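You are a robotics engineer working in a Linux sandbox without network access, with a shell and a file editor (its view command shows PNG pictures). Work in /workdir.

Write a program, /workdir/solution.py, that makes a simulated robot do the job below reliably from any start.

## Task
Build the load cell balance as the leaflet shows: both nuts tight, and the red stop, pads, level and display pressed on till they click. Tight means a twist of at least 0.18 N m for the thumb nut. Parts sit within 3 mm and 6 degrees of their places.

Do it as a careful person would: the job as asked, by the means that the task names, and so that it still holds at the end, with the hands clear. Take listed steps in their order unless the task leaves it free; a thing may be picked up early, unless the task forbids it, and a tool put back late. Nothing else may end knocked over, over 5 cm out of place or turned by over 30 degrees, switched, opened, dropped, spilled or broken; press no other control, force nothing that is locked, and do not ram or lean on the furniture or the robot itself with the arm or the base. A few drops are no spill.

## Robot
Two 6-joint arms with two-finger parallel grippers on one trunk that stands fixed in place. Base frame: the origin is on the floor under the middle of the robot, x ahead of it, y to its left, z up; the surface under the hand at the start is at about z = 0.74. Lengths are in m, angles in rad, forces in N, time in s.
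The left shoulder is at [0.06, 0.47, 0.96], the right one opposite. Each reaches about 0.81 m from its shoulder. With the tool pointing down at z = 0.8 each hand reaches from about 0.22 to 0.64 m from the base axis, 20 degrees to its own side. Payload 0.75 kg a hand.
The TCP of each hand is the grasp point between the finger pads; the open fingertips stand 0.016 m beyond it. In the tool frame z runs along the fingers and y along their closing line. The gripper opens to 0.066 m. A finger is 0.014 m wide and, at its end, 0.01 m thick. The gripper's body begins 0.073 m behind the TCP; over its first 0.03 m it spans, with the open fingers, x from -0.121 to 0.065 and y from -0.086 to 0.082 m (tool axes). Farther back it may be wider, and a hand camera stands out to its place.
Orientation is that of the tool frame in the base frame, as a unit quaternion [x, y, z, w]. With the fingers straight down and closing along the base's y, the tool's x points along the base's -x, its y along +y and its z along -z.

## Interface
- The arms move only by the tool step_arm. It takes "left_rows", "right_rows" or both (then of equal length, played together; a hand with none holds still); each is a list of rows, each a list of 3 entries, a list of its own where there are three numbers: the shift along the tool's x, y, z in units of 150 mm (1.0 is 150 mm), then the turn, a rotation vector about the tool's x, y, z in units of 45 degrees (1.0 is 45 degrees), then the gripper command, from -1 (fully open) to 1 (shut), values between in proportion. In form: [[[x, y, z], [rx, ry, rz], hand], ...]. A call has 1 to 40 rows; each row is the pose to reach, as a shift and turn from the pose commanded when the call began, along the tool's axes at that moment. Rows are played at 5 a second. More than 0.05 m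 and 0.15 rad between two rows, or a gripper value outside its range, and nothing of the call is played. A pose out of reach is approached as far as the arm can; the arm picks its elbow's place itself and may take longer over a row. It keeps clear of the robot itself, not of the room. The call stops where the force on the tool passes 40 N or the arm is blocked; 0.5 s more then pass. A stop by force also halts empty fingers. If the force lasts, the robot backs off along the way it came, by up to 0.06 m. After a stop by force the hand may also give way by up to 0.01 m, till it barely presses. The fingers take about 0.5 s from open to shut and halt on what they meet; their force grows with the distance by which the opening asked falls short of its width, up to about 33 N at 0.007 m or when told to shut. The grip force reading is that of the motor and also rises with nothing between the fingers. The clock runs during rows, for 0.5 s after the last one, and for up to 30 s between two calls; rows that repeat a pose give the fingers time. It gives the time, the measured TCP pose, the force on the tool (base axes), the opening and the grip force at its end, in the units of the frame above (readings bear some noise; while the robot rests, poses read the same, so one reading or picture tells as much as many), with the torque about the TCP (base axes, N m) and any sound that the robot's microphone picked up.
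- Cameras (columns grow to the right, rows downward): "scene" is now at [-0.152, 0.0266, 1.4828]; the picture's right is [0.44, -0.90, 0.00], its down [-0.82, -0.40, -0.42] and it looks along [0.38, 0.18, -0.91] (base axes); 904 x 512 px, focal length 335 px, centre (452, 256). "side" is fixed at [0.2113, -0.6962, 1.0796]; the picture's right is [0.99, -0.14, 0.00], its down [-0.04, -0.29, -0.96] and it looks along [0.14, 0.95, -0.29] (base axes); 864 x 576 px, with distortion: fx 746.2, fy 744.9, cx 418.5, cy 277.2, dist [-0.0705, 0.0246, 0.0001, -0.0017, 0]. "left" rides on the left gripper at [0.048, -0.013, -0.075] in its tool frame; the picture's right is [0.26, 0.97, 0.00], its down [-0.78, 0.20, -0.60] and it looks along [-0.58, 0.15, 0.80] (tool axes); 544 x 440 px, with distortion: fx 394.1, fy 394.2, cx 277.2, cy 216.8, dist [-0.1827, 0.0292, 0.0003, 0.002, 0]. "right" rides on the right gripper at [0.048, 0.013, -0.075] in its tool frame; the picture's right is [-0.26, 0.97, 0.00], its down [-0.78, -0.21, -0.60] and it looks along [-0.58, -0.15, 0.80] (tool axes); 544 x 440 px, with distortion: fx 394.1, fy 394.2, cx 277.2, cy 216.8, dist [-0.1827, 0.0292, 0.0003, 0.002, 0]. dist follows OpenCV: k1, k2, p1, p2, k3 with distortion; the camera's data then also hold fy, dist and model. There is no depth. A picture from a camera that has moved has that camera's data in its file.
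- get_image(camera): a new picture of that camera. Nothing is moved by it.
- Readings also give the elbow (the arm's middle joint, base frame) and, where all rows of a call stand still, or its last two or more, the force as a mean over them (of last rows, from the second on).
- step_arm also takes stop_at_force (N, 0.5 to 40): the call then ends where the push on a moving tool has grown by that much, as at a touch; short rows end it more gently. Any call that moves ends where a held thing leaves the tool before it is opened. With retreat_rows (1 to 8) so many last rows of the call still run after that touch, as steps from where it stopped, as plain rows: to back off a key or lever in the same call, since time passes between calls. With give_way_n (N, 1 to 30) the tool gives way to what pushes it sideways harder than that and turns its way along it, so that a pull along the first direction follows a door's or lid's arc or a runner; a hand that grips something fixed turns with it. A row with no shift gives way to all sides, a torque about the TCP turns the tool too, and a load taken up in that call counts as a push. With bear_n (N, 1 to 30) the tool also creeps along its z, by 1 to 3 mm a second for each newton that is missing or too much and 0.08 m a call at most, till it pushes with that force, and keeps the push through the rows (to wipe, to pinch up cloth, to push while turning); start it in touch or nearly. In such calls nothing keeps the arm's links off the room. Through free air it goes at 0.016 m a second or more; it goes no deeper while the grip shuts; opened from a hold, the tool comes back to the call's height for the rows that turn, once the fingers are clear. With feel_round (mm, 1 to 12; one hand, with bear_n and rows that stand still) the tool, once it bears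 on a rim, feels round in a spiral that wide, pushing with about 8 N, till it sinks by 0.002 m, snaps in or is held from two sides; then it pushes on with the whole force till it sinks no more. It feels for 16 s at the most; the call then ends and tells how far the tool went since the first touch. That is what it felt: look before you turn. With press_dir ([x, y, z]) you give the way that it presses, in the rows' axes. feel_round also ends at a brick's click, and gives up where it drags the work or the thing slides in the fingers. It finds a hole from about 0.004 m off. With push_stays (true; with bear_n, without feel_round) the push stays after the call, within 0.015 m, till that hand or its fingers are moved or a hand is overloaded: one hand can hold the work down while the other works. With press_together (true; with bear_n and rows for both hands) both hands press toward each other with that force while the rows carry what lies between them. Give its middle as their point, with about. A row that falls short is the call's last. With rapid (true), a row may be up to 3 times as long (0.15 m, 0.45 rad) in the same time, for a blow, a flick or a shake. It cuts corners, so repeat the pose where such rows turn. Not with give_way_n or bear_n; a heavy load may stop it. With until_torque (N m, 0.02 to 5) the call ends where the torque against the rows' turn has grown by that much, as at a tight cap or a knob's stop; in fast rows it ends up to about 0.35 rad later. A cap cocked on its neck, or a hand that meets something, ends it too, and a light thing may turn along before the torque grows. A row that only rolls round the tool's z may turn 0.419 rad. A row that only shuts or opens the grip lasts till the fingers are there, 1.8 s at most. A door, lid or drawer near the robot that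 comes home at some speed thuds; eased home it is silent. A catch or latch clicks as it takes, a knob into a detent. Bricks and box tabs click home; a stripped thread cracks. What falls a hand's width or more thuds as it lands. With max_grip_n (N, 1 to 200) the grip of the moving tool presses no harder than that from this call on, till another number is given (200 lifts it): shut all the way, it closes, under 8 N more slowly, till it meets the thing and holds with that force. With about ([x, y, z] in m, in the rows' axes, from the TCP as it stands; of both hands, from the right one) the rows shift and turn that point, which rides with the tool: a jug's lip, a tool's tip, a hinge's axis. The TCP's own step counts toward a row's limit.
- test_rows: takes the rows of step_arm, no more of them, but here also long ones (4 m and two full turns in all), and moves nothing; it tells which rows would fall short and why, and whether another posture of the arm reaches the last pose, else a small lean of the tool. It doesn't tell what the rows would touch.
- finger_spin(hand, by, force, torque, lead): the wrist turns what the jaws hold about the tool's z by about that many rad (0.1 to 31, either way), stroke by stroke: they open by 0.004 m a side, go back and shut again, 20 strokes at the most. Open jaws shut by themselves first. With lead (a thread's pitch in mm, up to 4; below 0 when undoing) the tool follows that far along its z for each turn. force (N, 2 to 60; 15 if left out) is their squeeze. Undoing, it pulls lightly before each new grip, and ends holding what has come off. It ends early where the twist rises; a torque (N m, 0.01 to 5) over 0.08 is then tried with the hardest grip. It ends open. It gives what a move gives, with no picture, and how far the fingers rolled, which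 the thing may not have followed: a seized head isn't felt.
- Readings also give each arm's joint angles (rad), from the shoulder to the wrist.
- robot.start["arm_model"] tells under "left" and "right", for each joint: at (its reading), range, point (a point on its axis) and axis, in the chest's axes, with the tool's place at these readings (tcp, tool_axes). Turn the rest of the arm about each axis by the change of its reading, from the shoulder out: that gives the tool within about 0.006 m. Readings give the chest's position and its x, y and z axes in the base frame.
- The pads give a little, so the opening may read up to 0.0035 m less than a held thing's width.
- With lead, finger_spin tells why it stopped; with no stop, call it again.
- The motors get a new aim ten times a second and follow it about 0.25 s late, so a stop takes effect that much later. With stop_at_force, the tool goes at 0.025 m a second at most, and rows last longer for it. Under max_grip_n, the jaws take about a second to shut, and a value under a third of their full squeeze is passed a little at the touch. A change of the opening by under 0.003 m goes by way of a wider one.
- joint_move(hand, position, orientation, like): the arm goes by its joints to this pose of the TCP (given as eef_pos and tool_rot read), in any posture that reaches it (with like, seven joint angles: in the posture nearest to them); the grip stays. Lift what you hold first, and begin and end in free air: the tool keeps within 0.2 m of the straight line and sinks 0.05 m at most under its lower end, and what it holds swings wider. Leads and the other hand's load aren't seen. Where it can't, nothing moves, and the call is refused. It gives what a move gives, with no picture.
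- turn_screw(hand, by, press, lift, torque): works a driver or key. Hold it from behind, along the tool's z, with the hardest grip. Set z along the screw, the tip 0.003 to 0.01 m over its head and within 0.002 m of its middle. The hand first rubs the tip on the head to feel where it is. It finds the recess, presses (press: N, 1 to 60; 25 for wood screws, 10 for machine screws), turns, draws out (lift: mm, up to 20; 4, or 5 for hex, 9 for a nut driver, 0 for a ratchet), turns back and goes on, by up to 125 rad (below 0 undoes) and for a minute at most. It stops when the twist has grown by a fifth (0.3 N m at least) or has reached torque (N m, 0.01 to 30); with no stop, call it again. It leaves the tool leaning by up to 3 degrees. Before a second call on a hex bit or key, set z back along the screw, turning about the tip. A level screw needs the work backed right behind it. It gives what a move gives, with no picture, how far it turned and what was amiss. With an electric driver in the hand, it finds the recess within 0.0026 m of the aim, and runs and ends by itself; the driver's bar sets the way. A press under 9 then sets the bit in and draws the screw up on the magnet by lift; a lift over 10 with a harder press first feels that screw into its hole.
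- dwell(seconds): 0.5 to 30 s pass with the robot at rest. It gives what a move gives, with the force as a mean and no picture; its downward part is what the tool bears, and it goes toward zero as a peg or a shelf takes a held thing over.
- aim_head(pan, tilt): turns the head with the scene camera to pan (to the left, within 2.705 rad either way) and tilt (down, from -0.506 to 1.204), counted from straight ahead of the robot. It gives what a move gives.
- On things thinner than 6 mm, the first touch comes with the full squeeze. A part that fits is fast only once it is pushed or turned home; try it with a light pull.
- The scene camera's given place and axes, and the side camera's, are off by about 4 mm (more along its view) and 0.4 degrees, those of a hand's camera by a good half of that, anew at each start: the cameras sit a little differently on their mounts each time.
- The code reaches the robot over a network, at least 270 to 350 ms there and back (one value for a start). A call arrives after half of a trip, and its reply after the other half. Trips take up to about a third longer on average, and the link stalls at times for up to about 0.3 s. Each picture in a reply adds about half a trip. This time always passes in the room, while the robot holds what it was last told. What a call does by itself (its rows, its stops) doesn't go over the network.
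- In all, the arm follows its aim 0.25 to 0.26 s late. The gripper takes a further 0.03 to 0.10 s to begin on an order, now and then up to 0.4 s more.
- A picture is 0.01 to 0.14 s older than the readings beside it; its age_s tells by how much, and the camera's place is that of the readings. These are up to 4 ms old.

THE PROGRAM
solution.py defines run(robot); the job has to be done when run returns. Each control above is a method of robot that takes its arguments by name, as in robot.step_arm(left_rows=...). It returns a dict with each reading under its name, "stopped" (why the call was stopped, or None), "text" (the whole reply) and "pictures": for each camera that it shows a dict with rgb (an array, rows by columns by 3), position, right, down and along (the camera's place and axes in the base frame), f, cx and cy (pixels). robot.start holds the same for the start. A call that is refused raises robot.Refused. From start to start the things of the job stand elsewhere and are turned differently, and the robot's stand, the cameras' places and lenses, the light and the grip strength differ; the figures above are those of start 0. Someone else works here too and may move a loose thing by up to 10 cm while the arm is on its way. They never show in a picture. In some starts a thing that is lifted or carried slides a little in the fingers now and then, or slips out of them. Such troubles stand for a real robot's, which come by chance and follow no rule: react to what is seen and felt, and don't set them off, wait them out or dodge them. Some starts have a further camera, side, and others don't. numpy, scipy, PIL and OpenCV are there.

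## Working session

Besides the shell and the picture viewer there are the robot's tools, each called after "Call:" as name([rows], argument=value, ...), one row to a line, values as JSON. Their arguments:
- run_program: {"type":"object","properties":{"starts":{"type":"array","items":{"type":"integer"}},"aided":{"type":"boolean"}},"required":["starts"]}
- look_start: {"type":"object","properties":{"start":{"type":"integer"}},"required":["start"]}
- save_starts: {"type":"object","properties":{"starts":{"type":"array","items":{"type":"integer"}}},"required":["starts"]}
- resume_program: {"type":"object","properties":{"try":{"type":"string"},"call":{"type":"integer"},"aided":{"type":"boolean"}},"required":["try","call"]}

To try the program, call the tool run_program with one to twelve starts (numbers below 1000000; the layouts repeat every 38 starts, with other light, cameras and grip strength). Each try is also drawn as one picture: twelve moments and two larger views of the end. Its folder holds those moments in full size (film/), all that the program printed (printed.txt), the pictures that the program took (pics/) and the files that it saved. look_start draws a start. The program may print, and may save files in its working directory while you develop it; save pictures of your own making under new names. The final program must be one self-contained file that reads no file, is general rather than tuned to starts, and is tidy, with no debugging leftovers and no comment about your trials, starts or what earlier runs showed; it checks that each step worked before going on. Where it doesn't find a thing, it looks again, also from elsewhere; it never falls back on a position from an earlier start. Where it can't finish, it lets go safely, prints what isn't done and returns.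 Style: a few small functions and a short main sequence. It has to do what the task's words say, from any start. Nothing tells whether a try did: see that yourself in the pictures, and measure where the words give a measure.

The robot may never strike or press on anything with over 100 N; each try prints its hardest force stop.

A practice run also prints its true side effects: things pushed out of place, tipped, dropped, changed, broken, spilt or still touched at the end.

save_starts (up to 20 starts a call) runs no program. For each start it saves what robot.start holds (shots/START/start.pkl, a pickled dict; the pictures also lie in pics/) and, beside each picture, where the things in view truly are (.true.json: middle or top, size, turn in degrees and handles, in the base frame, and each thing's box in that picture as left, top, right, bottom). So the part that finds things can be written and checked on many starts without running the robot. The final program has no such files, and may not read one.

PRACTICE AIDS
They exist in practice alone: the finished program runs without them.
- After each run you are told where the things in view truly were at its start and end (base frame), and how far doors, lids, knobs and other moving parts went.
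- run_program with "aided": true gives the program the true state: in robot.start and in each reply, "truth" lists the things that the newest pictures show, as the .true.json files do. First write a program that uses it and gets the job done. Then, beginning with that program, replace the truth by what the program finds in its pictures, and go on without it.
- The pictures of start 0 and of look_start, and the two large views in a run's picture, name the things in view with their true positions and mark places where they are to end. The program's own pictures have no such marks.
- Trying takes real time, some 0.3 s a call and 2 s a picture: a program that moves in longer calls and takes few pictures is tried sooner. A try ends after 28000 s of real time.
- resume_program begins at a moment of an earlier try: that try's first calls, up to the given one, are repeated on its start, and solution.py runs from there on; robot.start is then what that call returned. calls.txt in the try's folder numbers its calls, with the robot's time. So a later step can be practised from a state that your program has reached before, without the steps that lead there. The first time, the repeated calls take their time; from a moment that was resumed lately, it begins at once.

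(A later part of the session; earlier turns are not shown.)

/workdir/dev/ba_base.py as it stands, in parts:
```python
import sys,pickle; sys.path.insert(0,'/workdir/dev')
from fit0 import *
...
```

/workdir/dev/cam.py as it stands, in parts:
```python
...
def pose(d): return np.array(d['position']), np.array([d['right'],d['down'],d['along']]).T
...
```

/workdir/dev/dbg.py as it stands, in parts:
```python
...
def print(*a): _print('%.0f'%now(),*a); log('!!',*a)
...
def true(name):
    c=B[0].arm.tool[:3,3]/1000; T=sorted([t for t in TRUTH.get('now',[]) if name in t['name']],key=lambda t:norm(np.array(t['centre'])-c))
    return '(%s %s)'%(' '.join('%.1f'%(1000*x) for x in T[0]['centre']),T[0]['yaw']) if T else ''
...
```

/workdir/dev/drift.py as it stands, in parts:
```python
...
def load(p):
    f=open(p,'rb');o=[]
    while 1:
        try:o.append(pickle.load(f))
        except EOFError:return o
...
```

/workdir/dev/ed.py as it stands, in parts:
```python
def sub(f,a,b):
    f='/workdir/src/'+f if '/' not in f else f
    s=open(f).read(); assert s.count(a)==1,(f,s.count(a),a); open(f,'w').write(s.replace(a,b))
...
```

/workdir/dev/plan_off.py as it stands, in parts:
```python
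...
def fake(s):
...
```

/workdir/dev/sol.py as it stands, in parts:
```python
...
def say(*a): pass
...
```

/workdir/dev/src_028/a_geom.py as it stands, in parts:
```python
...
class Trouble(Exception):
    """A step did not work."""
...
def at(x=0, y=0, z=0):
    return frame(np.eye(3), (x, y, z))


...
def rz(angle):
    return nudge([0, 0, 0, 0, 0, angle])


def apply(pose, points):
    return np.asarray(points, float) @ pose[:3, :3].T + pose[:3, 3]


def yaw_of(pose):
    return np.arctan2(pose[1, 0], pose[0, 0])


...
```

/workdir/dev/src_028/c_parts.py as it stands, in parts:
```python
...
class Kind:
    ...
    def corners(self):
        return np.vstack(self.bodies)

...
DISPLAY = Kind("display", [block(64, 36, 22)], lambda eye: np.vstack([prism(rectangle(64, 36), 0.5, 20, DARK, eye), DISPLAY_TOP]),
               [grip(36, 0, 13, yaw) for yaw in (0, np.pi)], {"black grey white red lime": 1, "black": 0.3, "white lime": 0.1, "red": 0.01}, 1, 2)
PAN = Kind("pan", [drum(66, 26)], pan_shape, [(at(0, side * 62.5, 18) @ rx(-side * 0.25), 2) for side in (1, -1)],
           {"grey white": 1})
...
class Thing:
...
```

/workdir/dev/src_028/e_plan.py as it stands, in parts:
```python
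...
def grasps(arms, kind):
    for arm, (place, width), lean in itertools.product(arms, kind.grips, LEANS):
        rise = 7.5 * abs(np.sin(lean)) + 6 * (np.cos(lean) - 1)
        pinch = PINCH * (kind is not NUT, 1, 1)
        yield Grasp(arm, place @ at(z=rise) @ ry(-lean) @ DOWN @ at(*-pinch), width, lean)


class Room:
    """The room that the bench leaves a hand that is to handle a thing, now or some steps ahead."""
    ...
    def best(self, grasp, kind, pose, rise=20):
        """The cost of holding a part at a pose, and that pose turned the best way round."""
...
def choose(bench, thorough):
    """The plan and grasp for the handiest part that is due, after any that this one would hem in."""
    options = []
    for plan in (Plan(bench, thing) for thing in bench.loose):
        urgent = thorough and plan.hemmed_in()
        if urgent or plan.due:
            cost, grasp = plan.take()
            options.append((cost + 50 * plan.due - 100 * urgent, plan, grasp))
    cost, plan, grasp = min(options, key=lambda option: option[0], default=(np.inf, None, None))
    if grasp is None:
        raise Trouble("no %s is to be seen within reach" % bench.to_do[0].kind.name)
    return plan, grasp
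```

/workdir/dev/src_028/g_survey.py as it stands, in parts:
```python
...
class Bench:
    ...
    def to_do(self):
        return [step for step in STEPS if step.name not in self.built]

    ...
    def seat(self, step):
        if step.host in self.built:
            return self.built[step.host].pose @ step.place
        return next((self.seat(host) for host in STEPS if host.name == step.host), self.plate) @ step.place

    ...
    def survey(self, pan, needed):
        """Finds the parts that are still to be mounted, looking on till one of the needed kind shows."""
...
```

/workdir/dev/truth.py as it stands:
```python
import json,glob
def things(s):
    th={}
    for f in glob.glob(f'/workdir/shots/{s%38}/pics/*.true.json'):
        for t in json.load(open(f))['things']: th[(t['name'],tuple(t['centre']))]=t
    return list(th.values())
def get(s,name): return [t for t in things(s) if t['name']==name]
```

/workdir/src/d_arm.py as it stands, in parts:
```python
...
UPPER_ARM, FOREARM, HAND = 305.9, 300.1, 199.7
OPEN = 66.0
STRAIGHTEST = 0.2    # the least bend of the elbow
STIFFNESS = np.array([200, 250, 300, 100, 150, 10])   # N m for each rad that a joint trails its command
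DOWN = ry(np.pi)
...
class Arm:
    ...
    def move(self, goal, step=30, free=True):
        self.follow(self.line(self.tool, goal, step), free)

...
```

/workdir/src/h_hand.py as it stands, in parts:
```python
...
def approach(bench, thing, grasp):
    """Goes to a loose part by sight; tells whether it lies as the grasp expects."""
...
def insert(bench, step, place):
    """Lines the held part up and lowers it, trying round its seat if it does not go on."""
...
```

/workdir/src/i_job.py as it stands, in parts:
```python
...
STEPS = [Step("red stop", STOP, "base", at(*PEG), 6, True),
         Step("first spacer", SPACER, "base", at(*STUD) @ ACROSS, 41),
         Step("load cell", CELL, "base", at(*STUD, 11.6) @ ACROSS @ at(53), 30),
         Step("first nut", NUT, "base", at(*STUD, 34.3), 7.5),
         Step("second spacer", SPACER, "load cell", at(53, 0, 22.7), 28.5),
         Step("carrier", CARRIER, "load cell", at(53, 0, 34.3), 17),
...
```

```bash
cd /workdir; cat src/g_survey.py src/h_hand.py
```

```text
# ---------------------------------------------------------------- surveying the bench

MAP_POINTS = np.dstack(np.meshgrid(*map(np.arange, MAP_SHAPE[::-1]))) * CELL_SIZE + MAP_CORNER


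def from_above(view, image, z):
    """What a picture shows of each cell of the map, at a height."""
    return sample(image, view.project(np.dstack([MAP_POINTS, np.full(MAP_SHAPE, z)])))


def colours_of(view):
    """Masks of the picture by colour, with the green of the bench as the measure."""
    logs = np.log(view.image + 8)
    tint = np.dstack([logs[..., 0] - logs[..., 1], logs[..., 1] - logs[..., 2], logs.mean(2)])
    bench = from_above(view, tint, TABLE).reshape(-1, 3)
    red, yellow, light = np.moveaxis(tint - np.median(bench[(bench[:, 0] < -0.09) & (bench[:, 1] > 0.03)], 0), 2, 0)
    hue, strength = np.degrees(np.arctan2(yellow, red)), np.hypot(red, yellow)

    def hues(low, high, least):
        return (hue > low) & (hue < high) & (strength > least)
    green = (strength < 0.085) & (abs(light + 0.1) < 0.8)
    masks = {"red": hues(-20, 17, 0.45), "orange": hues(17, 46, 0.4), "brass": hues(46, 75, 0.35),
             "lime": hues(70, 130, 0.15) & (light > 0.15), "blue": hues(-150, -95, 0.3), "grey": strength < 0.33,
             "black": (light < -0.4) & (strength < 0.4), "white": (light > 0.25) & (red < 0.3) & (yellow > -0.3)}
    return {"green": green * view.free, **{name: (mask & ~green) * view.free for name, mask in masks.items()}}


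def stencil(bodies, grow):
    """A kernel on the map's grid that covers the bodies' footprint and a margin round it."""
    half = int(max(norm(body[:, :2], axis=1).max() for body in bodies) / CELL_SIZE) + 10
    fine = np.zeros((6 * half + 3,) * 2, np.uint8)
    for body in bodies:
        cv2.fillConvexPoly(fine, cv2.convexHull(np.round(body[:, :2] * 3 / CELL_SIZE + 3 * half + 1).astype(np.int32)), 1)
    near = cv2.distanceTransform(1 - fine, cv2.DIST_L2, 5) * CELL_SIZE / 3 <= grow
    return cv2.resize(near.astype(np.float32), None, fx=1 / 3, fy=1 / 3, interpolation=cv2.INTER_AREA)


def matches(view, colours, kind, ground):
    """The poses on the bench at which a kind of part shows, best first, with their scores."""
    height = kind.bodies[0][:, 2].max()
    layers = [(from_above(view, np.minimum(sum(colours[name] for name in names.split()), 1), TABLE + height / 2), share)
              for names, share in kind.paint.items()]
    ground, scores = from_above(view, ground, TABLE + height / 2), []
    yaws = [0] if kind.turns == 24 else np.arange(0, 2 * np.pi / kind.turns / kind.guises, np.pi / 30)
    for yaw in yaws:
        bodies = Thing(kind, rz(yaw)).bodies
        inside, ring = stencil(bodies, 0), stencil(bodies, 0.4 * height + 10) - stencil(bodies, 0.4 * height + 3)
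        shares = [np.minimum(cv2.filter2D(layer, -1, inside / inside.sum()) / share, 1) for layer, share in layers]
        scores.append(np.prod(shares, 0) * cv2.filter2D(ground, -1, ring / ring.sum()) ** 2)
    score, turn, found = np.max(scores, 0), np.argmax(scores, 0), []
    while score.max() > 0.12 and len(found) < 8:
        cell = np.unravel_index(score.argmax(), MAP_SHAPE)
        found.append((score[cell], at(*MAP_POINTS[cell], TABLE) @ rz(yaws[turn[cell]])))
        cv2.circle(score, cell[::-1], int(4 + norm(kind.corners[:, :2], axis=1).max() / CELL_SIZE), 0, -1)
    return found


def find_base(view):
    colours = colours_of(view)
    fits = [view.fit(plate_shape, pose @ at(z=PLATE_TOP) @ rz(turn), [8, 8, 0.1, 0.001, 0.001, 0.1])
            for score, pose in matches(view, colours, BASE, colours["green"])[:1] if score > 0.4 for turn in (0, np.pi)]
    if not fits:
        raise Trouble("the base is not to be seen")

    def darkness(fit):
        return -sample(view.image, view.project(apply(fit.pose, prism(BRACKET_RIMS, 0, 4, DARK, np.zeros(3))[:, :3]))[None]).mean()
    pose = max(fits, key=darkness).pose
    return at(*pose[:2, 3], TABLE + PLATE_TOP) @ rz(yaw_of(pose))


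def find_parts(bench, view, kinds):
    """The loose parts of these kinds that may show in a picture, with their scores."""
    for thing in bench.built.values():
        for body in thing.bodies:
            view.hide(body, 1)
    colours, unknown = colours_of(view), view.free.copy()
    view.hide(apply(bench.plate, PLATE_BODIES[0]), 1)
    ground = np.maximum.reduce([colours["green"], colours["white"] * (1 - view.free), 1 - unknown])
    colours.update({name: colours[name] * view.free for name in ("white", "grey")})
    for kind in kinds:
        for score, pose in matches(view, colours, kind, ground):
            sightline = (view.pose - pose)[:3, 3]
            raised = at(*sightline * PLATE_TOP / sightline[2]) @ pose
            on_base = (abs((inv(bench.plate) @ raised)[:2, 3]) < PLATE_BODIES[0].max(0)[:2]).all()
            doubts = sum(norm((pose - miss.pose)[:2, 3]) < 20 for miss in bench.misses if miss.kind is kind)
            yield score * 0.6 ** doubts, Thing(kind, raised if on_base else pose)


def find_clutter(bench, view):
    """How high the things that are no part of the job can be at the most."""
    for body in bench.bodies():
        view.hide(body, 2)
    green = colours_of(view)["green"]
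    other = cv2.morphologyEx(view.free - green, cv2.MORPH_OPEN, np.ones((2, 2)))
    solid = np.cumprod([from_above(view, other, TABLE + z) > 0.5 for z in range(4, 240, 12)], 0)
    off_bench = np.cumsum(from_above(view, green, TABLE) > 0.5, 1) < 3
    return (TABLE + np.where(off_bench, 2, 12 * solid.sum(0))).astype(np.float32)


class Bench:
    """What is known of the bench, and the arms that work at it."""

    def __init__(self, robot):
        self.robot, self.arms = robot, [Arm(robot, "left"), Arm(robot, "right")]
        self.plate, self.clutter = None, np.full(MAP_SHAPE, TABLE, np.float32)
        self.loose, self.built = [], {}
        self.held = None    # a loose thing and its grasp
        self.taken_from = None
        self.arm = None     # the arm that worked last
        self.misses = []    # things that were not where they seemed to be

    @property
    def to_do(self):
        return [step for step in STEPS if step.name not in self.built]

    def bodies(self, but=None, ahead=0):
        things = [thing for thing in [*self.loose, *self.built.values()] if thing is not but]
        things += [Thing(step.kind, self.seat(step)) for step in self.to_do[:ahead]]
        base = [] if self.plate is None else [apply(self.plate, body) for body in PLATE_BODIES]
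        return base + [body for thing in things for body in thing.bodies]

    def seat(self, step):
        if step.host in self.built:
            return self.built[step.host].pose @ step.place
        return next((self.seat(host) for host in STEPS if host.name == step.host), self.plate) @ step.place

    def allow_for_sliding(self, spread):
        """Doubts the arms' poses anew, since they are reckoned from a base that may have slid."""
        for arm in self.arms:
            link = inv(arm.shoulder) @ self.plate
            change = np.array([twist(link @ nudge(step) @ inv(link)) for step in np.diag([1, 1, 0.1, 0, 0, 0.01]) * spread])
            arm.doubt[12:, 12:] += change.T @ change

    def head_picture(self, pan):
        for arm in self.arms:
            park(self, arm)
        self.robot.aim_head(pan=pan, tilt=0.9)
        return self.robot.get_image(camera="scene")["pictures"]["scene"]

    def views(self, picture):
        """The view from the head, then views from the hands."""
        yield View(picture)
        for arm, (x, y) in itertools.product(self.arms, [(100, 60), (-40, 60), (60, 330)]):
            if arm.calibrated:
                yield view_from(self, arm, self.plate[:3, 3] + (x, arm.sign * y, 0), 130, 0, 230)

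    def survey(self, pan, needed):
        """Finds the parts that are still to be mounted, looking on till one of the needed kind shows."""
        picture, found = self.head_picture(pan), []
        if self.plate is None:
            self.plate = find_base(View(picture))
        counts = Counter(step.kind for step in self.to_do)
        for view in self.views(picture):
            found += find_parts(self, view, counts)
            if any(score > 0.35 and thing.kind is needed for score, thing in found):
                break
        self.loose = []
        for score, thing in sorted(found, key=lambda match: -match[0]):
            if counts[thing.kind] and all(norm((thing.pose - other.pose)[:2, 3]) > 20 for other in self.loose):
                counts[thing.kind] -= 1
                self.loose.append(thing)
                say("found", thing.kind.name, round(score, 2), thing.pose[:3, 3].round(), round(np.degrees(yaw_of(thing.pose))))
        self.clutter = find_clutter(self, View(picture))


# ---------------------------------------------------------------- looking closely

LOOSE_SPREAD = [25, 25, 1.2, 0.003, 0.003, 0.3]
HELD_SPREADS = ([1.5, 0.7, 1.0, 0.02, 0.02, 0.02], 12), ([5, 1.5, 5, 0.08, 0.2, 0.05], 45)
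BUILT_SPREAD = [1.3, 1.3, 0.6, 0.004, 0.004, 0.025]
PLAY = {NUT: ([2, 2, 2, 0.002, 0.002, 0.002], 18), PAN: ([6, 6, 3, 0.06, 0.06, 0.01], 36)}


def holes_show(view, pose):
    """Above 0 where a load cell at this pose has its holes, below 0 where it has its stud and pins instead."""
    x, y = np.mgrid[-6:6.1:0.6, -6:6.1:0.6]
    score = 0
    for middle, radius in (-68, 2.5), (-53, 3.5), (-38, 2.5):
        uv = view.project(apply(pose, np.dstack([x + middle, y, np.full_like(x, 22.7)])))
        if sample(view.free, uv).min() > 0.5:
            spot = np.clip(np.hypot(x, y) - radius, -0.5, 0.5)
            score += np.nan_to_num(np.corrcoef(sample(view.image, uv).mean(2).ravel(), spot.ravel())[0, 1]) - 0.74
    return score


def sight(bench, arm, thing, roughly):
    """Corrects the pose of a loose part by a picture from the hand; tells whether it changed much."""
    view, kind = arm.look(), thing.kind
    turns = (-0.2, 0, 0.2) if roughly and kind.turns < 24 else (0,)
    guises = [rz(2 * np.pi * k / kind.guises / kind.turns) for k in range(kind.guises if roughly else 1)]
    fit = max((view.fit(kind.shape, thing.pose @ guise, LOOSE_SPREAD, 60 if roughly else 15, turns) for guise in guises),
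              key=lambda fit: quality(fit) + (1000 * holes_show(view, fit.pose) if kind is CELL else 0))
    note("sight", view, kind, fit, thing.pose)
    if fit.share < (0.7 if kind is PAN and roughly else 0.55):
        bench.misses += [thing] * roughly
        raise Trouble("the %s is not where it seemed to be" % kind.name)
    change = twist(inv(thing.pose) @ fit.pose)
    thing.pose = at(*fit.pose[:3, 3]) @ rz(yaw_of(fit.pose))
    return norm(change[:2]) > 10 or abs(change[5]) > 0.15


def see_held(view, thing, grasp):
    """Corrects how a part lies in the fingers, and marks what it covers.  Of the pan, too little shows."""
    tool, kind = grasp.arm.tool, thing.kind
    thing.pose, pinch = tool @ inv(grasp.hold), tool @ at(*PINCH)
    if kind is not PAN:
        tight, wide = (max((view.fit(kind.shape, thing.pose @ rz(turn), spread, span, axes=pinch) for turn in {0, grasp.skew}),
                           key=quality) for spread, span in HELD_SPREADS)
        fit = wide if quality(wide) > 1.4 * quality(tight) else tight
        note("held" if fit is tight else "held wide", view, kind, fit, thing.pose)
        if fit.share < 0.4:
            raise Trouble("the %s is not to be seen in the fingers" % kind.name)
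        thing.pose, grasp.hold, grasp.skew = fit.pose, inv(fit.pose) @ tool, 0
    for body in thing.bodies:
        view.hide(body)


def see_base(bench, arm, view):
    """Corrects the arm's errors by what shows of the base."""
    free = view.free.copy()
    for thing in bench.built.values():
        for body in thing.bodies:
            view.hide(body)
    fit = max((view.fit(plate_shape, bench.plate, [3, 3, 1.5, 0.005, 0.005, 0.02], span) for span in (0, 18)), key=quality)
    learnt = fit.hits > 15 and arm.learn(view, fit, bench.plate, PLATE_SPREAD)
    note("plate %s" % learnt, view, BASE, fit, bench.plate)
    view.free = free


def see_built(bench, view, name):
    """Corrects the pose of a part of the balance; tells whether it shows where it should."""
    thing, names = bench.built[name], list(bench.built)
    for later in names[names.index(name) + 1:]:
        for body in bench.built[later].bodies:
            view.hide(body)
    spread, widest = PLAY.get(thing.kind, (BUILT_SPREAD, 18))
    fit = max((view.fit(thing.kind.shape, thing.pose, spread, span) for span in (0, widest)), key=quality)
    note("built", view, thing.kind, fit, thing.pose)
    shows = fit.share > 0.5 and fit.hits > 14
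    if shows:
        thing.pose = fit.pose
    return shows


# ---------------------------------------------------------------- handling parts

def approach(bench, thing, grasp):
    """Goes to a loose part by sight; tells whether it lies as the grasp expects."""
    arm, back = grasp.arm, 40 + 0.6 * np.ptp(thing.kind.corners[:, 0])
    call_up(bench, arm)
    arm.opening = OPEN
    travel(bench, arm, thing.pose @ grasp.hold @ at(0.4 * back - 18, 0, -back))
    if sight(bench, arm, thing, True):
        return False
    arm.opening = grasp.opening
    arm.move(thing.pose @ grasp.hold @ at(z=-26), 20)
    return not sight(bench, arm, thing, False)


def pick(bench, thing, grasp):
    arm, tool = grasp.arm, thing.pose @ grasp.hold
    arm.settle(tool @ at(z=-24), 2.5)
    arm.move(tool, 6, free=False)
    if (arm.tool - tool)[2, 3] > 5:
        raise Trouble("something is in the way beside the %s" % thing.kind.name)
    arm.settle(tool, 0.8 if thing.kind is NUT else 2)
    arm.grip(0)
    say("grip", arm.gap, grasp.width, twist(inv(tool) @ arm.tool)[:3])
    if not max(1, grasp.width - 4) < arm.gap < grasp.opening - 10 + 10 * abs(grasp.skew):
        raise Trouble("the fingers missed the %s" % thing.kind.name)
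    grasp.hold, arm.clicked = inv(thing.pose) @ arm.tool, False
    bench.held, bench.taken_from = (thing, grasp), thing.pose
    arm.move(at(z=22) @ arm.tool, 8)
    see_held(arm.look(), thing, grasp)


def open_up(bench):
    grasp = bench.held[1]
    grasp.arm.press(*(2, 1) if grasp.arm.clicked else (0, 0.8))
    grasp.arm.grip(grasp.opening - 2)


def let_go(bench, rise=32):
    arm = bench.arm
    if arm.opening == 0:
        open_up(bench)
    bench.held = None
    arm.move(at(z=rise) @ arm.tool, 10)


def set_down(bench, spot):
    thing, grasp = bench.held
    arm = grasp.arm
    travel(bench, arm, at(z=20) @ spot @ grasp.hold)
    arm.move(at(z=-4) @ spot @ grasp.hold, 3, free=False)
    thing.pose = spot
    let_go(bench)


def line_up(bench, step, place, rise, inward=0, aside=0):
    """Brings the held part over its seat by sight; gives the tool's pose with the part seated."""
    thing, grasp = bench.held
    arm = grasp.arm
    view = arm.look()
    see_held(view, thing, grasp)
    see_base(bench, arm, view)
    if step.host != "base":
        see_built(bench, view, step.host)
    tool = bench.seat(step) @ place @ grasp.hold
    tool = at(*apply(rz(yaw_of(tool)), (inward + 4 * max(0, grasp.lean) ** 2, aside, 0))) @ tool
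    if overlap(Room(bench, thing).known, apply(tool, hand_points(grasp.width))) > 1 or not arm.reaches(tool):
        raise Trouble("the %s has slid in the fingers" % step.kind.name)
    hover = at(z=step.depth + rise) @ tool
    if norm((hover - arm.tool)[:3, 3]) > 10:
        arm.move(at(z=2) @ hover, 8)
    arm.settle(hover, 0.7 if rise < 4 else 3)
    say("lined", twist(inv(at(z=step.depth + rise) @ tool) @ arm.tool)[:3], arm.q[2])
    return tool


def lower(arm, tool, step):
    """Lowers a part over what holds it; tells whether it got to its seat, or a nut onto its thread."""
    first, last = step.depth - 3, 1 if step.kind in (NUT, PAN) else -4
    for goal in np.linspace(first, last, int((first - last) / 5) + 2):
        if goal == first:
            arm.creep(at(z=goal) @ tool, free=False)
        else:
            arm.move(at(z=goal) @ tool, 3, free=False)
        *beside, height = (arm.tool - tool)[:3, 3]
        say("lower", goal, (arm.tool - tool)[:3, 3], arm.reply[arm.side + "_contact_force"], arm.clicked)
        if height > max(goal + 6, 2.8) or norm(beside) > 3.5:
            return False
    if step.kind is NUT:
        return height < step.depth - 1.2 and norm(beside) < 2.2
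    return step.kind is PAN or height < 2.8


def snap_on(arm, tool, step):
    """Lowers a part into its catch and presses harder and harder; tells whether it clicked."""
    arm.creep(at(z=step.depth - 3) @ tool, free=False)
    say("lower", step.depth - 3, (arm.tool - tool)[:3, 3], arm.reply[arm.side + "_contact_force"], arm.clicked)
    if (arm.tool - tool)[2, 3] < step.depth - 1.5:
        arm.move(at(z=-1) @ tool, 3, free=False)
        say("lower", -1, (arm.tool - tool)[:3, 3], arm.reply[arm.side + "_contact_force"], arm.clicked)
    for force in 4, 8, 13, 18, 24:
        if arm.clicked or (force > 10 and (arm.tool - tool)[2, 3] > 2.8):
            break
        arm.press(force)
        say("press", force, (arm.tool - tool)[:3, 3], arm.reply[arm.side + "_contact_force"], arm.clicked)
    return arm.clicked


def insert(bench, step, place):
    """Lines the held part up and lowers it, trying round its seat if it does not go on."""
    arm = bench.arm
    line_up(bench, step, place, 10)
    for shift in (0.2, 0), (0.9, 0), (-0.8, 0), (0.2, 1.1), (0.2, -1.1), (1.9, 0):
        tool = line_up(bench, step, place, 3, *shift)
        try:
            home = (snap_on if step.clicks else lower)(arm, tool, step)
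        except Blocked:
            home = step.clicks and arm.clicked
        if home:
            if step.kind is NUT:
                arm.roll(min(arm.q[5] + 1.5, 2.9), 0.2, until_torque=0.15)
            open_up(bench)
            if arm.clicked or not step.clicks:
                return
            arm.relax()
            arm.grip(0)
        arm.move(at(z=step.depth + 10) @ tool, 6)
    raise Trouble("the %s does not go on" % step.name)


def fit_on(bench, step, pose):
    """Sets the held part on its seat, turned as the pose has it; a nut also gets its first turn."""
    thing, grasp = bench.held
    arm, place = grasp.arm, inv(bench.seat(step)) @ pose
    travel(bench, arm, at(z=step.depth + 10) @ pose @ grasp.hold @ at(z=-30))
    try:
        insert(bench, step, place)
        let_go(bench)
    finally:
        if arm.clicked if step.clicks else not (bench.held and arm.gap > 1):
            thing.pose = bench.seat(step) @ place @ at(z=5 * (step.kind is NUT))
            bench.built[step.name], bench.held = thing, None
            bench.loose.remove(thing)
        bench.allow_for_sliding(0.5)


def confirm(bench, name):
    """Checks by sight that a part sits on its seat."""
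    arm = bench.arm
    for side in None, 0, 70, -70:
        view = arm.look() if side is None else view_from(bench, arm, bench.built[name].pose[:3, 3], 60, side, 170)
        see_base(bench, arm, view)
        if see_built(bench, view, name):
            return
    del bench.built[name]
    raise Trouble("the %s is not to be seen on its seat" % name)


def push_pan(bench, seat, offset):
    """Straddles the pan's rim where it ought to be, and brings it there by nearly shutting the fingers."""
    heading = np.arctan2(offset[1], offset[0])
    goal = at(*seat[:3, 3] + (0, 0, 3)) @ rz(heading) @ at(-1.2)
    options = [(grasp, goal @ turn @ grasp.hold) for grasp in grasps(bench.arms, PAN) for turn in QUARTERS[1::2]]
    grasp, tool = min(options, key=lambda option: option[0].arm.strain(at(z=20) @ option[1]) + 4 * option[0].lean ** 2
                      + (option[0].arm is not bench.arm))
    arm, opening = grasp.arm, 16 + 2 * norm(offset)
    call_up(bench, arm)
    arm.opening = opening
    travel(bench, arm, at(z=25) @ tool)
    see_base(bench, arm, arm.look())
    arm.move(tool, 6)
    arm.settle(tool, 0.8)
    arm.grip(5)
    say("pushed", arm.side, grasp.lean, (arm.tool - tool)[:3, 3], arm.gap)
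    arm.grip(14)
    arm.move(at(z=30) @ arm.tool, 8)


def centre_pan(bench, step):
    """Looks down on the pan, and pushes it by its rim till it has dropped over the pads."""
    pan, seat = bench.built[step.name], bench.seat(step)
    for side in 0, 0, 40, -40, 0, 40, -40:
        arm = bench.arm
        arm.opening = OPEN
        view = view_from(bench, arm, apply(seat, (0, 0, 26)), 20, side, 240)
        see_base(bench, arm, view)
        if see_built(bench, view, step.name):
            *offset, height = apply(pan.pose, (0, 0, 13)) - apply(seat, (0, 0, 13))
            say("pan off", np.array(offset), height, np.degrees(np.arccos(pan.pose[2, 2])), true("round pan"), true("carrier"))
            if norm(offset) < 1.8 and height < 0.8:
                return
            push_pan(bench, seat, offset)
    raise Trouble("the pan does not drop over the pads")


# ---------------------------------------------------------------- screwing

def regrip(bench, name, hold, angle):
    """Opens the fingers round a nut, rolls the wrist back to an angle and shuts them again by sight."""
    arm, nut = bench.arm, bench.built[name]
    arm.relax()
    arm.grip(42)
    arm.roll(angle, 0.41)
    if not see_built(bench, arm.look(), name):
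        raise Trouble("the %s is not to be seen between the fingers" % name)
    tool = at(*nut.pose[:3, 3]) @ hold
    tool = tool @ rz(angle - arm.solve(tool)[5])
    arm.settle(tool, 0.8)
    arm.relax()
    arm.grip(0)
    say("regrip", (arm.tool - tool)[:3, 3], nut.pose[:3, 3], arm.gap, true("thumb nut"), true("base"))
    if abs(arm.gap - 24.7) > 2:
        raise Trouble("the fingers missed the %s" % name)


def screw(bench, step):
    """Runs a nut down its stud stroke by stroke, then tightens it in short efforts."""
    nut = bench.built[step.name]
    room = Room(bench, nut)
    options = [(*room.best(grasp, NUT, nut.pose), grasp) for grasp in grasps([bench.arm], NUT)]
    _, pose, grasp = min(options, key=lambda option: option[0] + 100 * option[2].lean ** 2)
    arm, tool = grasp.arm, pose @ grasp.hold
    hold, middle = at(*-pose[:3, 3]) @ tool, arm.solve(tool)[5]
    reach = np.interp(abs(grasp.lean), [0.04, 0.09, 0.2], [2.6, 1.4, 0.9])
    say("screw", np.degrees(grasp.lean), middle, reach, arm.solve(tool))
    arm.opening = 42
    travel(bench, arm, at(z=12) @ tool)
    efforts, snug = [], False
    for count in range(int(30 / reach) + 12):
        start = middle - (0.35 + 0.13 * (count % 3) if snug else reach)
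        regrip(bench, step.name, hold, start)
        if snug:
            efforts.append(max(arm.roll(start + angle, 0.025) * (arm.command - arm.q)[5] * STIFFNESS[5]
                               for angle in (0.25, 0.45, 0.65, 0.85)))
            say("effort", efforts[-1], arm.reply[arm.side + "_torque"], arm.gap)
            if len(efforts) >= 6 and sum(effort >= TIGHT for effort in efforts) >= 3:
                break
        snug = efforts[-1] > 0.1 if snug else not arm.roll(middle + reach, 0.25, until_torque=0.11)
    else:
        raise Trouble("the %s does not get tight" % step.name)
    bench.held = nut, grasp
    let_go(bench)
    bench.allow_for_sliding(3)
    confirm(bench, step.name)
    say("screwed", nut.pose[:3, 3], true("thumb nut"), true("base"), true("load cell"))
```

```bash
cd /workdir; cat src/i_job.py; cat dev/dbg.py
```

```text
# ---------------------------------------------------------------- the job

@dataclass
class Step:
    name: str
    kind: Kind
    host: str           # the part that it goes on
    place: np.ndarray   # its pose on that part
    depth: float        # how far above its seat it first touches
    clicks: bool = False


TIGHT = 0.18   # N m
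ACROSS = rz(-np.pi / 2)
STEPS = [Step("red stop", STOP, "base", at(*PEG), 6, True),
         Step("first spacer", SPACER, "base", at(*STUD) @ ACROSS, 41),
         Step("load cell", CELL, "base", at(*STUD, 11.6) @ ACROSS @ at(53), 30),
         Step("first nut", NUT, "base", at(*STUD, 34.3), 7.5),
         Step("second spacer", SPACER, "load cell", at(53, 0, 22.7), 28.5),
         Step("carrier", CARRIER, "load cell", at(53, 0, 34.3), 17),
         Step("second nut", NUT, "carrier", at(z=9), 8),
         *[Step("pad %d" % (k + 1), PAD, "carrier", peg, 7, True) for k, peg in enumerate(CARRIER_PEGS)],
         Step("level", LEVEL, "base", at(*RING), 5, True),
         Step("display", DISPLAY, "base", at(*BRACKETS) @ ACROSS, 4, True),
         Step("pan", PAN, "carrier", at(z=22), 6)]


def mount(bench, step, thorough):
    """Takes a part of the step's kind to its seat."""
    for count in range(9):
        plan, grasp = choose(bench, thorough and count < 5)
        say(step.name, plan.kind.name, grasp.arm.side, round(np.degrees(grasp.lean)), grasp.skew, plan.thing.pose[:2, 3].round())
        if approach(bench, plan.thing, grasp):
            pick(bench, plan.thing, grasp)
            _, pose, seated = plan.onward(grasp)
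            if pose is None:
                raise Trouble("the %s cannot be set as it is held" % plan.kind.name)
            if seated:
                return fit_on(bench, step, pose)
            say("staging", pose[:3, 3])
            set_down(bench, pose)
    raise Trouble("the %s cannot be brought to its seat" % step.kind.name)


def free_hand(bench):
    """Takes the working hand up from the work, and sets down what it still holds."""
    arm = bench.arm
    if arm is None or arm.parked:
        return
    if not (bench.held and arm.gap > 1):
        bench.held = None
        arm.grip(max(arm.opening, arm.gap + 12))
    arm.move(at(z=35) @ arm.tool, 8, free=False)
    if bench.held:
        thing, grasp = bench.held
        room = Room(bench, thing)
        spots = [room.best(grasp, thing.kind, spot) for spot in room.free_spots(thing.kind, bench.plate[:2, 3])]
        _, spot = min(spots, key=lambda option: option[0], default=(0, None))
        set_down(bench, bench.taken_from if spot is None else spot)


def do(bench, step, attempt):
    if step.name not in bench.built:
        if attempt or bench.plate is None:
            bench.survey(0.2 + 0.15 * (attempt // 2) * (-1) ** attempt, step.kind)
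        for arm in bench.arms:
            if not arm.calibrated:
                calibrate(bench, arm)
        mount(bench, step, attempt < 2)
    if step.kind is PAN:
        return centre_pan(bench, step)
    confirm(bench, step.name)
    if step.kind is NUT:
        screw(bench, step)


def insist(bench, step):
    """Does a step, beginning anew after each trouble; tells whether it is done."""
    for attempt in range(7):
        try:
            if attempt:
                free_hand(bench)
            do(bench, step, attempt)
            return True
        except Trouble as trouble:
            print("%s: %s" % (step.name, trouble))
    return False


def withdraw(bench):
    for _ in range(3):
        try:
            free_hand(bench)
            for arm in bench.arms:
                park(bench, arm)
            return
        except Trouble as trouble:
            print("withdrawing: %s" % trouble)


def run(robot):
    bench = Bench(robot)
    for arm in bench.arms:
        arm.rest()
    left = [step.name for step in itertools.dropwhile(lambda step: insist(bench, step), STEPS)]
    withdraw(bench)
    print("Not done: " + ", ".join(left) if left else "The balance is built.")

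# ---- development helpers
import pickle, os, time as _t
np.set_printoptions(precision=2,suppress=True,linewidth=200)
cv2.setNumThreads(1)
LOGF=[None]; NOTES=[]; KINDS={k.name:k for k in (STOP,SPACER,CELL,NUT,CARRIER,PAD,LEVEL,DISPLAY,PAN,BASE)}; B=[None]
_print=print
def log(*a):
    if LOGF[0] is None: LOGF[0]=open('log.txt','w')
    _print(*a,file=LOGF[0],flush=True)
def now(): return max(a.reply['time'] for a in B[0].arms)
def print(*a): _print('%.0f'%now(),*a); log('!!',*a)
def say(tag,*a): log(' ',tag,*[np.round(x,2) if isinstance(x,(np.ndarray,float)) else x for x in a])
def note(tag,view,kind,fit,prior):
    d=twist(inv(prior)@fit.pose); log('  [%d] %s %.2f %d'%(len(NOTES),tag,fit.share,fit.hits),d[:3].round(1),(d[3:]*1000).round())
    pickle.dump(dict(tag=tag,kind=kind.name,fit=fit.pose,prior=prior,share=fit.share,hits=fit.hits,pose=view.pose,focal=view.focal,centre=view.centre,dist=view.dist,tools=[a.tool for a in B[0].arms],truth=TRUTH.get('now'),
        jpg=cv2.imencode('.jpg',view.image.round().astype(np.uint8),[cv2.IMWRITE_JPEG_QUALITY,97,cv2.IMWRITE_JPEG_SAMPLING_FACTOR,cv2.IMWRITE_JPEG_SAMPLING_FACTOR_444])[1],free=cv2.imencode('.png',view.free.astype(np.uint8))[1]),open('notes.pkl','ab')); NOTES.append(tag)
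def extra(r): return [l for l in r['text'].split('\n') if not l.startswith(('left_','right_','chest','head','time','left joints','right joints'))]
def truth(robot,name,cam='scene',src=None):
    th=src if src is not None else robot.get_image(camera=cam)['truth']
    return [t for t in th if name in t['name']]
def keep(b,name):
    d=dict(arms=[{k:v for k,v in a.__dict__.items() if k not in('robot','reply','logged')} for a in b.arms],plate=b.plate,clutter=b.clutter,loose=[(t.kind.name,t.pose) for t in b.loose],built={k:(t.kind.name,t.pose) for k,t in b.built.items()})
    pickle.dump(d,open('%s.pkl'%name,'wb')); log('kept',name,'t=%.1f'%now(),'cpu %.0f'%_t.process_time())
FROM=None; TRUTH={}
import sys as _s
def hook(robot):
    get=robot.get_image
    def get_image(**k):
        r=get(**k); TRUTH['now']=r.get('truth') or []; return r
    robot.get_image=get_image
def true(name):
    c=B[0].arm.tool[:3,3]/1000; T=sorted([t for t in TRUTH.get('now',[]) if name in t['name']],key=lambda t:norm(np.array(t['centre'])-c))
    return '(%s %s)'%(' '.join('%.1f'%(1000*x) for x in T[0]['centre']),T[0]['yaw']) if T else ''
_read=Arm.read
def _rd(a,reply):
    _read(a,reply); s=a.side
    if reply.get('stopped'): log('   stopped:',reply['stopped'][:90])
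    if 'heard' in reply['text']: log('   ',[l for l in reply['text'].split('\n') if 'heard' in l])
    a.logged=reply
Arm.read=_rd
def _wrap(name):
    f=getattr(Arm,name)
    def g(a,*x,**k):
        out=f(a,*x,**k); r=a.reply; s=a.side; fr=_s._getframe(1); who=[]
        while fr and len(who)<4: who.append(fr.f_code.co_name); fr=fr.f_back
        pickle.dump(dict(side=s,t=r['time'],who=who,command=a.command,q=a.q,angles=r[s+'_joint angles'],force=r[s+'_contact_force'],torque=r[s+'_torque'],gap=a.gap,lag=a.lag.copy(),grip=r[s+'_finger_force']),open('moves.pkl','ab')); return out
    setattr(Arm,name,g)
_wrap('play'); _wrap('roll')
_init=Bench.__init__
def _new(b,robot):
    B[0]=b; hook(robot)
    if FROM is None or robot.start['time']<1: return _init(b,robot)
    d=pickle.load(open('/workdir/runs/'+FROM+'.pkl','rb')); b.robot=robot; b.arms=[]; b.held=None; b.misses=[]; b.arm=None
    for s in d['arms']:
        a=Arm.__new__(Arm); a.calibrated=True; a.parked=a.clicked=False; a.__dict__.update(s); a.robot=robot; a.read(robot.start); a.rest=(lambda a=a: a.__dict__.pop('rest')); b.arms.append(a); b.arm=b.arm if a.parked else a
    b.plate,b.clutter=d['plate'],d['clutter']; b.loose=[Thing(KINDS[k],p) for k,p in d['loose']]; b.built={n:Thing(KINDS[k],p) for n,(k,p) in d['built'].items()}
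    if b.clutter.shape!=MAP_SHAPE: b.clutter=np.full(MAP_SHAPE,TABLE,np.float32)
Bench.__init__=_new
_insist=insist; UNTIL=None
def insist(b,step):
    if step.name in b.built: return True
    ok=_insist(b,step); keep(b,step.name); return ok and step.name!=UNTIL
```

```bash
cd /workdir; ls runs | tail -30; d=$(ls -d runs/028*88*); echo $d; cat $d/printed.txt | tail -20; grep -n "found\|!!" $d/log.txt | tail -40
```

```text
025_start46
025_start48
025_start51
025_start52
025_start59
025_start64
026_start46
027_start0
027_start27
027_start3
027_start46
027_start48
027_start51
028_start78
028_start80
028_start81
028_start82
028_start83
028_start85
028_start87
028_start88
028_start91
028_start92
028_start93
028_start94
029_start27
029_start82
029_start83
029_start85
030_start27
runs/028_start88
1345 pan: the pan is not where it seemed to be
1363 pan: the pan is not where it seemed to be
1387 pan: the pan is not where it seemed to be
1398 pan: no pan is to be seen within reach
1398 pan: no pan is to be seen within reach
1398 pan: no pan is to be seen within reach
1398 pan: no pan is to be seen within reach
1398 Not done: pan
1:  found pan 0.99 [ 561. -203.  740.] 0
2:  found display 0.93 [597.  76. 740.] 90
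3:  found load cell 0.93 [360. 313. 740.] 90
4:  found thumb nut 0.91 [294. 367. 740.] 0
5:  found spacer 0.88 [429. 364. 740.] 6
6:  found pad 0.86 [303. -56. 740.] 0
7:  found carrier 0.86 [ 408. -179.  740.] 84
8:  found thumb nut 0.84 [600. 487. 740.] 0
9:  found level 0.83 [543. 244. 740.] 0
10:  found pad 0.77 [528. 100. 740.] 0
11:  found pad 0.76 [477. -80. 740.] 0
12:  found spacer 0.76 [606. 316. 740.] 150
13:  found red stop 0.75 [591. 175. 740.] 0
14:  found pad 0.72 [300.  52. 740.] 0
404:!! pan: the pan is not where it seemed to be
405:  found pan 0.63 [ 465. -560.  740.] 0
408:!! pan: the pan is not where it seemed to be
409:  found pan 0.6 [ 561. -203.  740.] 0
415:!! pan: the pan is not where it seemed to be
416:  found pan 0.5 [ 867. -203.  740.] 0
417:!! pan: no pan is to be seen within reach
418:  found pan 0.5 [ 867. -209.  740.] 0
419:!! pan: no pan is to be seen within reach
420:  found pan 0.53 [ 867. -203.  740.] 0
421:!! pan: no pan is to be seen within reach
422:  found pan 0.49 [ 867. -212.  740.] 0
423:!! pan: no pan is to be seen within reach
425:!! Not done: pan
```

```bash
cd /workdir; cat dev/plan_off.py; cat dev/ed.py; ls shots | tr '\n' ' '
```

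```text
from viz import *
from truth import things
import time, types
NAMES={'blue spacer':SPACER,'bar load cell':CELL,'pan carrier':CARRIER,'round pan':PAN,'overload stop':STOP,'thumb nut':NUT,'bubble level':LEVEL,'display module':DISPLAY,'pan pad':PAD}
def tpose(t): return at(t['centre'][0]*1000,t['centre'][1]*1000,TABLE)@rz(np.radians(t['yaw']))
def fake(s):
    class R: start=None
    R.start=pickle.load(open(f'shots/{s}/start.pkl','rb')); T=things(s)
    b=Bench(R); b.loose=[Thing(NAMES[t['name']],tpose(t)) for t in T if t['name'] in NAMES]
    b.plate=find_base(View(R.start['pictures']['scene']))
    B=[t for t in T if 'balance base' in t['name']]
    b.plate=at(round((b.plate[0,3]-15)/50)*50+15,round((b.plate[1,3]-30)/50)*50+30,754)
    if B: b.plate=at(*tpose(B[0])[:2,3],754)
    b.clutter[:,:int((b.plate[0,3]-135-150)/3)]+=2; b.clutter[:,int((b.plate[0,3]+230-150)/3):]+=2
    return b
if __name__=='__main__':
  for s in map(int,sys.argv[1:]):
    b=fake(s); t0=time.time(); out=[]
    for st in STEPS:
        o=st.name+':'; th=None
        for k in range(9):
            if not any(t.kind is st.kind for t in b.loose): o+='-'; break
            try: plan,g=choose(b,k<5)
            except Trouble: o+='FAIL'; break
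            th=plan.thing
            o+='%s%s%d%s%s'%('' if plan.due else '['+th.kind.name+']',g.arm.side[0].upper(),round(np.degrees(g.lean)),'s%.1f'%g.skew if g.skew else '','w' if g.width==46 else '')
            g.hold=rz(-g.skew)@g.hold; g.skew=0
            c,to,seated=plan.onward(g)
            if seated: b.loose.remove(th); break
            o+='>'; th.pose=to
        b.built[st.name]=Thing(st.kind,b.seat(st)); out.append(o)
        if 'FAIL' in o or '-'==o[-1]: b.loose=[t for t in b.loose if any(t.kind is x.kind for x in b.to_do)]
    print(s,b.plate[:2,3].round(),'%.0fs'%(time.time()-t0),' '.join(out).replace('first ','').replace('second ','').replace('pad ','p').replace('red ','').replace('load ',''),flush=True)
def sub(f,a,b):
    f='/workdir/src/'+f if '/' not in f else f
    s=open(f).read(); assert s.count(a)==1,(f,s.count(a),a); open(f,'w').write(s.replace(a,b))
def cut(f,a,b,new):
    """replace from the start of a up to the start of b (None: the end)"""
    f='/workdir/src/'+f if '/' not in f else f
    s=open(f).read(); i=s.index(a); j=len(s) if b is None else s.index(b,i+1); open(f,'w').write(s[:i]+new+s[j:])
0 1 10 11 12 13 14 15 16 17 18 19 2 20 21 22 23 24 25 26 27 28 29 3 30 31 32 33 34 35 36 37 4 5 6 7 8 9 
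```

```bash
cd /workdir; sed -n 396,425p runs/028_start88/log.txt; python3 - <<'E'
import json,glob,numpy as np
P=[]
for s in range(38):
    for f in glob.glob(f'shots/{s}/pics/*scene*.true.json'):
        d=json.load(open(f))
        T=d if isinstance(d,list) else d.get('things',d)
        for t in T:
            if any(k in t['name'] for k in ('spacer','load cell','carrier','round pan','stop','nut','level','display','pad')):
                P.append((s,t['name'],*t['centre'][:2]))
A=np.array([p[2:] for p in P])*1000
print(A.min(0),A.max(0))
d=np.minimum(np.hypot(A[:,0]-60,A[:,1]-470*0.5),np.hypot(A[:,0]-60,A[:,1]+470*0.5))
print(len(P))
E
python3 -c "
import pickle;d=pickle.load(open('/workdir/shots/0/start.pkl','rb'));print(d['arm_model']['left']['point'],d['chest position'])"
```

```text
  [177] plate True 0.95 70 [-0.  -0.9  0.1] [-1. -1.  1.]
  [178] built 0.86 147 [ 0.4 -0.1  0.1] [-1. -1. -2.]
kept display t=1325.2 cpu 105
  pan pan right 0 0 [ 561. -203.]
  [179] sight 0.98 156 [-10.3   2.4  -1.2] [-0. -0. -0.]
  pan pan right 0 0 [ 551. -201.]
  [180] sight 0.95 162 [-0.2 -0.1 -0.4] [-0. -1. -0.]
  [181] sight 0.68 50 [ 0.2 -0.2  0.1] [-1. -0. -0.]
!! pan: the pan is not where it seemed to be
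  found pan 0.63 [ 465. -560.  740.] 0
  pan pan right 0 0 [ 465. -560.]
  [182] sight 0.26 49 [ 1.7 40.8 -1. ] [ 0.  1. -0.]
!! pan: the pan is not where it seemed to be
  found pan 0.6 [ 561. -203.  740.] 0
  pan pan right 0 0 [ 561. -203.]
  [183] sight 0.99 155 [-10.2   2.4  -1.2] [-0. -0. -0.]
  pan pan right 0 0 [ 551. -201.]
  [184] sight 0.94 161 [-0.  -0.  -0.4] [-0. -1. -0.]
  [185] sight 0.64 46 [0.  0.1 0.2] [-1. -0. -0.]
!! pan: the pan is not where it seemed to be
  found pan 0.5 [ 867. -203.  740.] 0
!! pan: no pan is to be seen within reach
  found pan 0.5 [ 867. -209.  740.] 0
!! pan: no pan is to be seen within reach
  found pan 0.53 [ 867. -203.  740.] 0
!! pan: no pan is to be seen within reach
  found pan 0.49 [ 867. -212.  740.] 0
!! pan: no pan is to be seen within reach
kept pan t=1397.8 cpu 119
!! Not done: pan
[ 242. -383.] [711. 528.]
534
[[0.06, 0.47, -0.048], [0.06, 0.47, 0.0], [0.06, 0.47, 0.0], [0.1017, 0.4481, 0.3022], [0.2743, 0.3573, 0.2577], [0.3606, 0.3119, 0.2354], [0.3597, 0.3125, 0.1307]] [-0.0001, -0.0001, 0.9599]
```

```bash
cd /workdir; cat > /tmp/e.py <<'E'
import sys; sys.path.insert(0,'/workdir/dev')
from ed import *
sub('g_survey.py','''            yield score * 0.6 ** doubts, Thing(kind, raised if on_base else pose)
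''','''            if any(norm((pose - arm.shoulder)[:2, 3]) < REACH for arm in bench.arms):
                yield score * 0.6 ** doubts, Thing(kind, raised if on_base else pose)
''')
sub('d_arm.py','''OPEN = 66.0
''','''OPEN = 66.0
REACH = 800.0        # along the bench, from the shoulder
''')
sub('e_plan.py','''    cost, plan, grasp = min(options, key=lambda option: option[0], default=(np.inf, None, None))
    if grasp is None:
        raise Trouble("no %s is to be seen within reach" % bench.to_do[0].kind.name)
    return plan, grasp
''','''    if not any(plan.due for _, plan, _ in options):
        raise Trouble("no %s is to be seen" % bench.to_do[0].kind.name)
    return min(options, key=lambda option: (option[0], not option[1].due))[1:]

''')
sub('e_plan.py','''"""The plan and grasp for the handiest part that is due, after any that this one would hem in."""''','''"""The plan and grasp (or None) for the handiest part that is due, after any that this one would hem in."""''')
sub('h_hand.py','''def open_up(bench):''','''def turn_round(bench, thing):
    """Turns a long part that lies far off and across the arm's way, by a push on its farther end."""
    kind, room = thing.kind, Room(bench, thing)
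    arm = min(bench.arms, key=lambda arm: norm((thing.pose - arm.shoulder)[:2, 3]))
    length, width, _ = kind.corners.max(0)
    end, way = np.sign(-apply(inv(thing.pose), arm.shoulder[:3, 3])[:2])
    start, stroke = at(end * (length + 2), -way * (width + 16), 9) @ rz(way * np.pi / 2), at(y=way * (length + 6))
    pushes = [(sum(room.best(push, kind, thing.pose @ shift)[0] for shift in (at(), stroke)), push)
              for push in grasps([arm], replace(kind, grips=[(start, 0)]))]
    cost, push = min(pushes, key=lambda option: option[0])
    say("turn round", arm.side, cost, np.degrees(push.lean), end, way)
    if cost == np.inf or kind.turns > 1:
        bench.misses.append(thing)
        raise Trouble("the %s cannot be taken where it lies" % kind.name)
    if approach(bench, thing, push):
        arm.move(thing.pose @ push.hold, 6)
        arm.move(thing.pose @ stroke @ push.hold, 4, free=False)
        arm.move(at(z=35) @ arm.tool @ at(z=-10), 8)
        bench.survey(HEAD_PAN, kind)


def open_up(bench):''')
sub('g_survey.py','''MAP_POINTS = ''','''HEAD_PAN = 0.2   # looks at the middle of the bench
MAP_POINTS = ''')
sub('i_job.py','bench.survey(0.2 + 0.15','bench.survey(HEAD_PAN + 0.15')
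sub('i_job.py','''        say(step.name, plan.kind.name, grasp.arm.side, round(np.degrees(grasp.lean)), grasp.skew, plan.thing.pose[:2, 3].round())
        if approach(bench, plan.thing, grasp):
''','''        say(step.name, plan.kind.name, *(grasp.arm.side, round(np.degrees(grasp.lean)), grasp.skew) if grasp else (), plan.thing.pose[:2, 3].round())
        if grasp is None:
            turn_round(bench, plan.thing)
        elif approach(bench, plan.thing, grasp):
''')
E
python3 /tmp/e.py; dev/build.sh; cat > /tmp/t.py <<'E'
import sys; sys.path.insert(0,'/workdir/dev')
from plan_off import *
b=fake(22)
for st in STEPS[:-2]: b.built[st.name]=Thing(st.kind,b.seat(st))
b.loose=[t for t in b.loose if t.kind in (DISPLAY,PAN)]
plan,g=choose(b,True); print(plan.kind.name,g,plan.thing.pose[:2,3],np.degrees(yaw_of(plan.thing.pose)))
thing=plan.thing; kind=thing.kind; room=Room(b,thing)
arm = min(b.arms, key=lambda arm: norm((thing.pose - arm.shoulder)[:2, 3]))
length, width, _ = kind.corners.max(0)
end, way = np.sign(-apply(inv(thing.pose), arm.shoulder[:3, 3])[:2])
start, stroke = at(end * (length + 2), -way * (width + 16), 9) @ rz(way * np.pi / 2), at(y=way * (length + 6))
print(end,way,[(round(np.degrees(p.lean)),[room.best(p,kind,thing.pose@s)[0] for s in (at(),stroke)]) for p in grasps([arm], replace(kind, grips=[(start, 0)]))])
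p0=thing.pose
for turn in (0.3,0.5,0.7,0.9):
    thing.pose=p0@at(y=way*turn*17)@rz(end*way*turn)
    plan,g=choose(b,True); print(turn,g and (g.arm.side,np.degrees(g.lean),g.skew))
E
dev/py /tmp/t.py
```

```text
1528 solution.py
display None [619. -56.] -52.0
1.0 1.0 [(0, [inf, inf]), (2, [inf, inf]), (5, [inf, inf]), (7, [inf, inf]), (10, [inf, inf]), (15, [inf, inf]), (20, [inf, inf]), (25, [inf, inf]), (30, [inf, inf]), (35, [inf, np.float64(1.841376193096531)]), (40, [inf, inf]), (-8, [inf, inf]), (-16, [inf, inf])]
0.3 None
0.5 None
0.7 None
0.9 None
```

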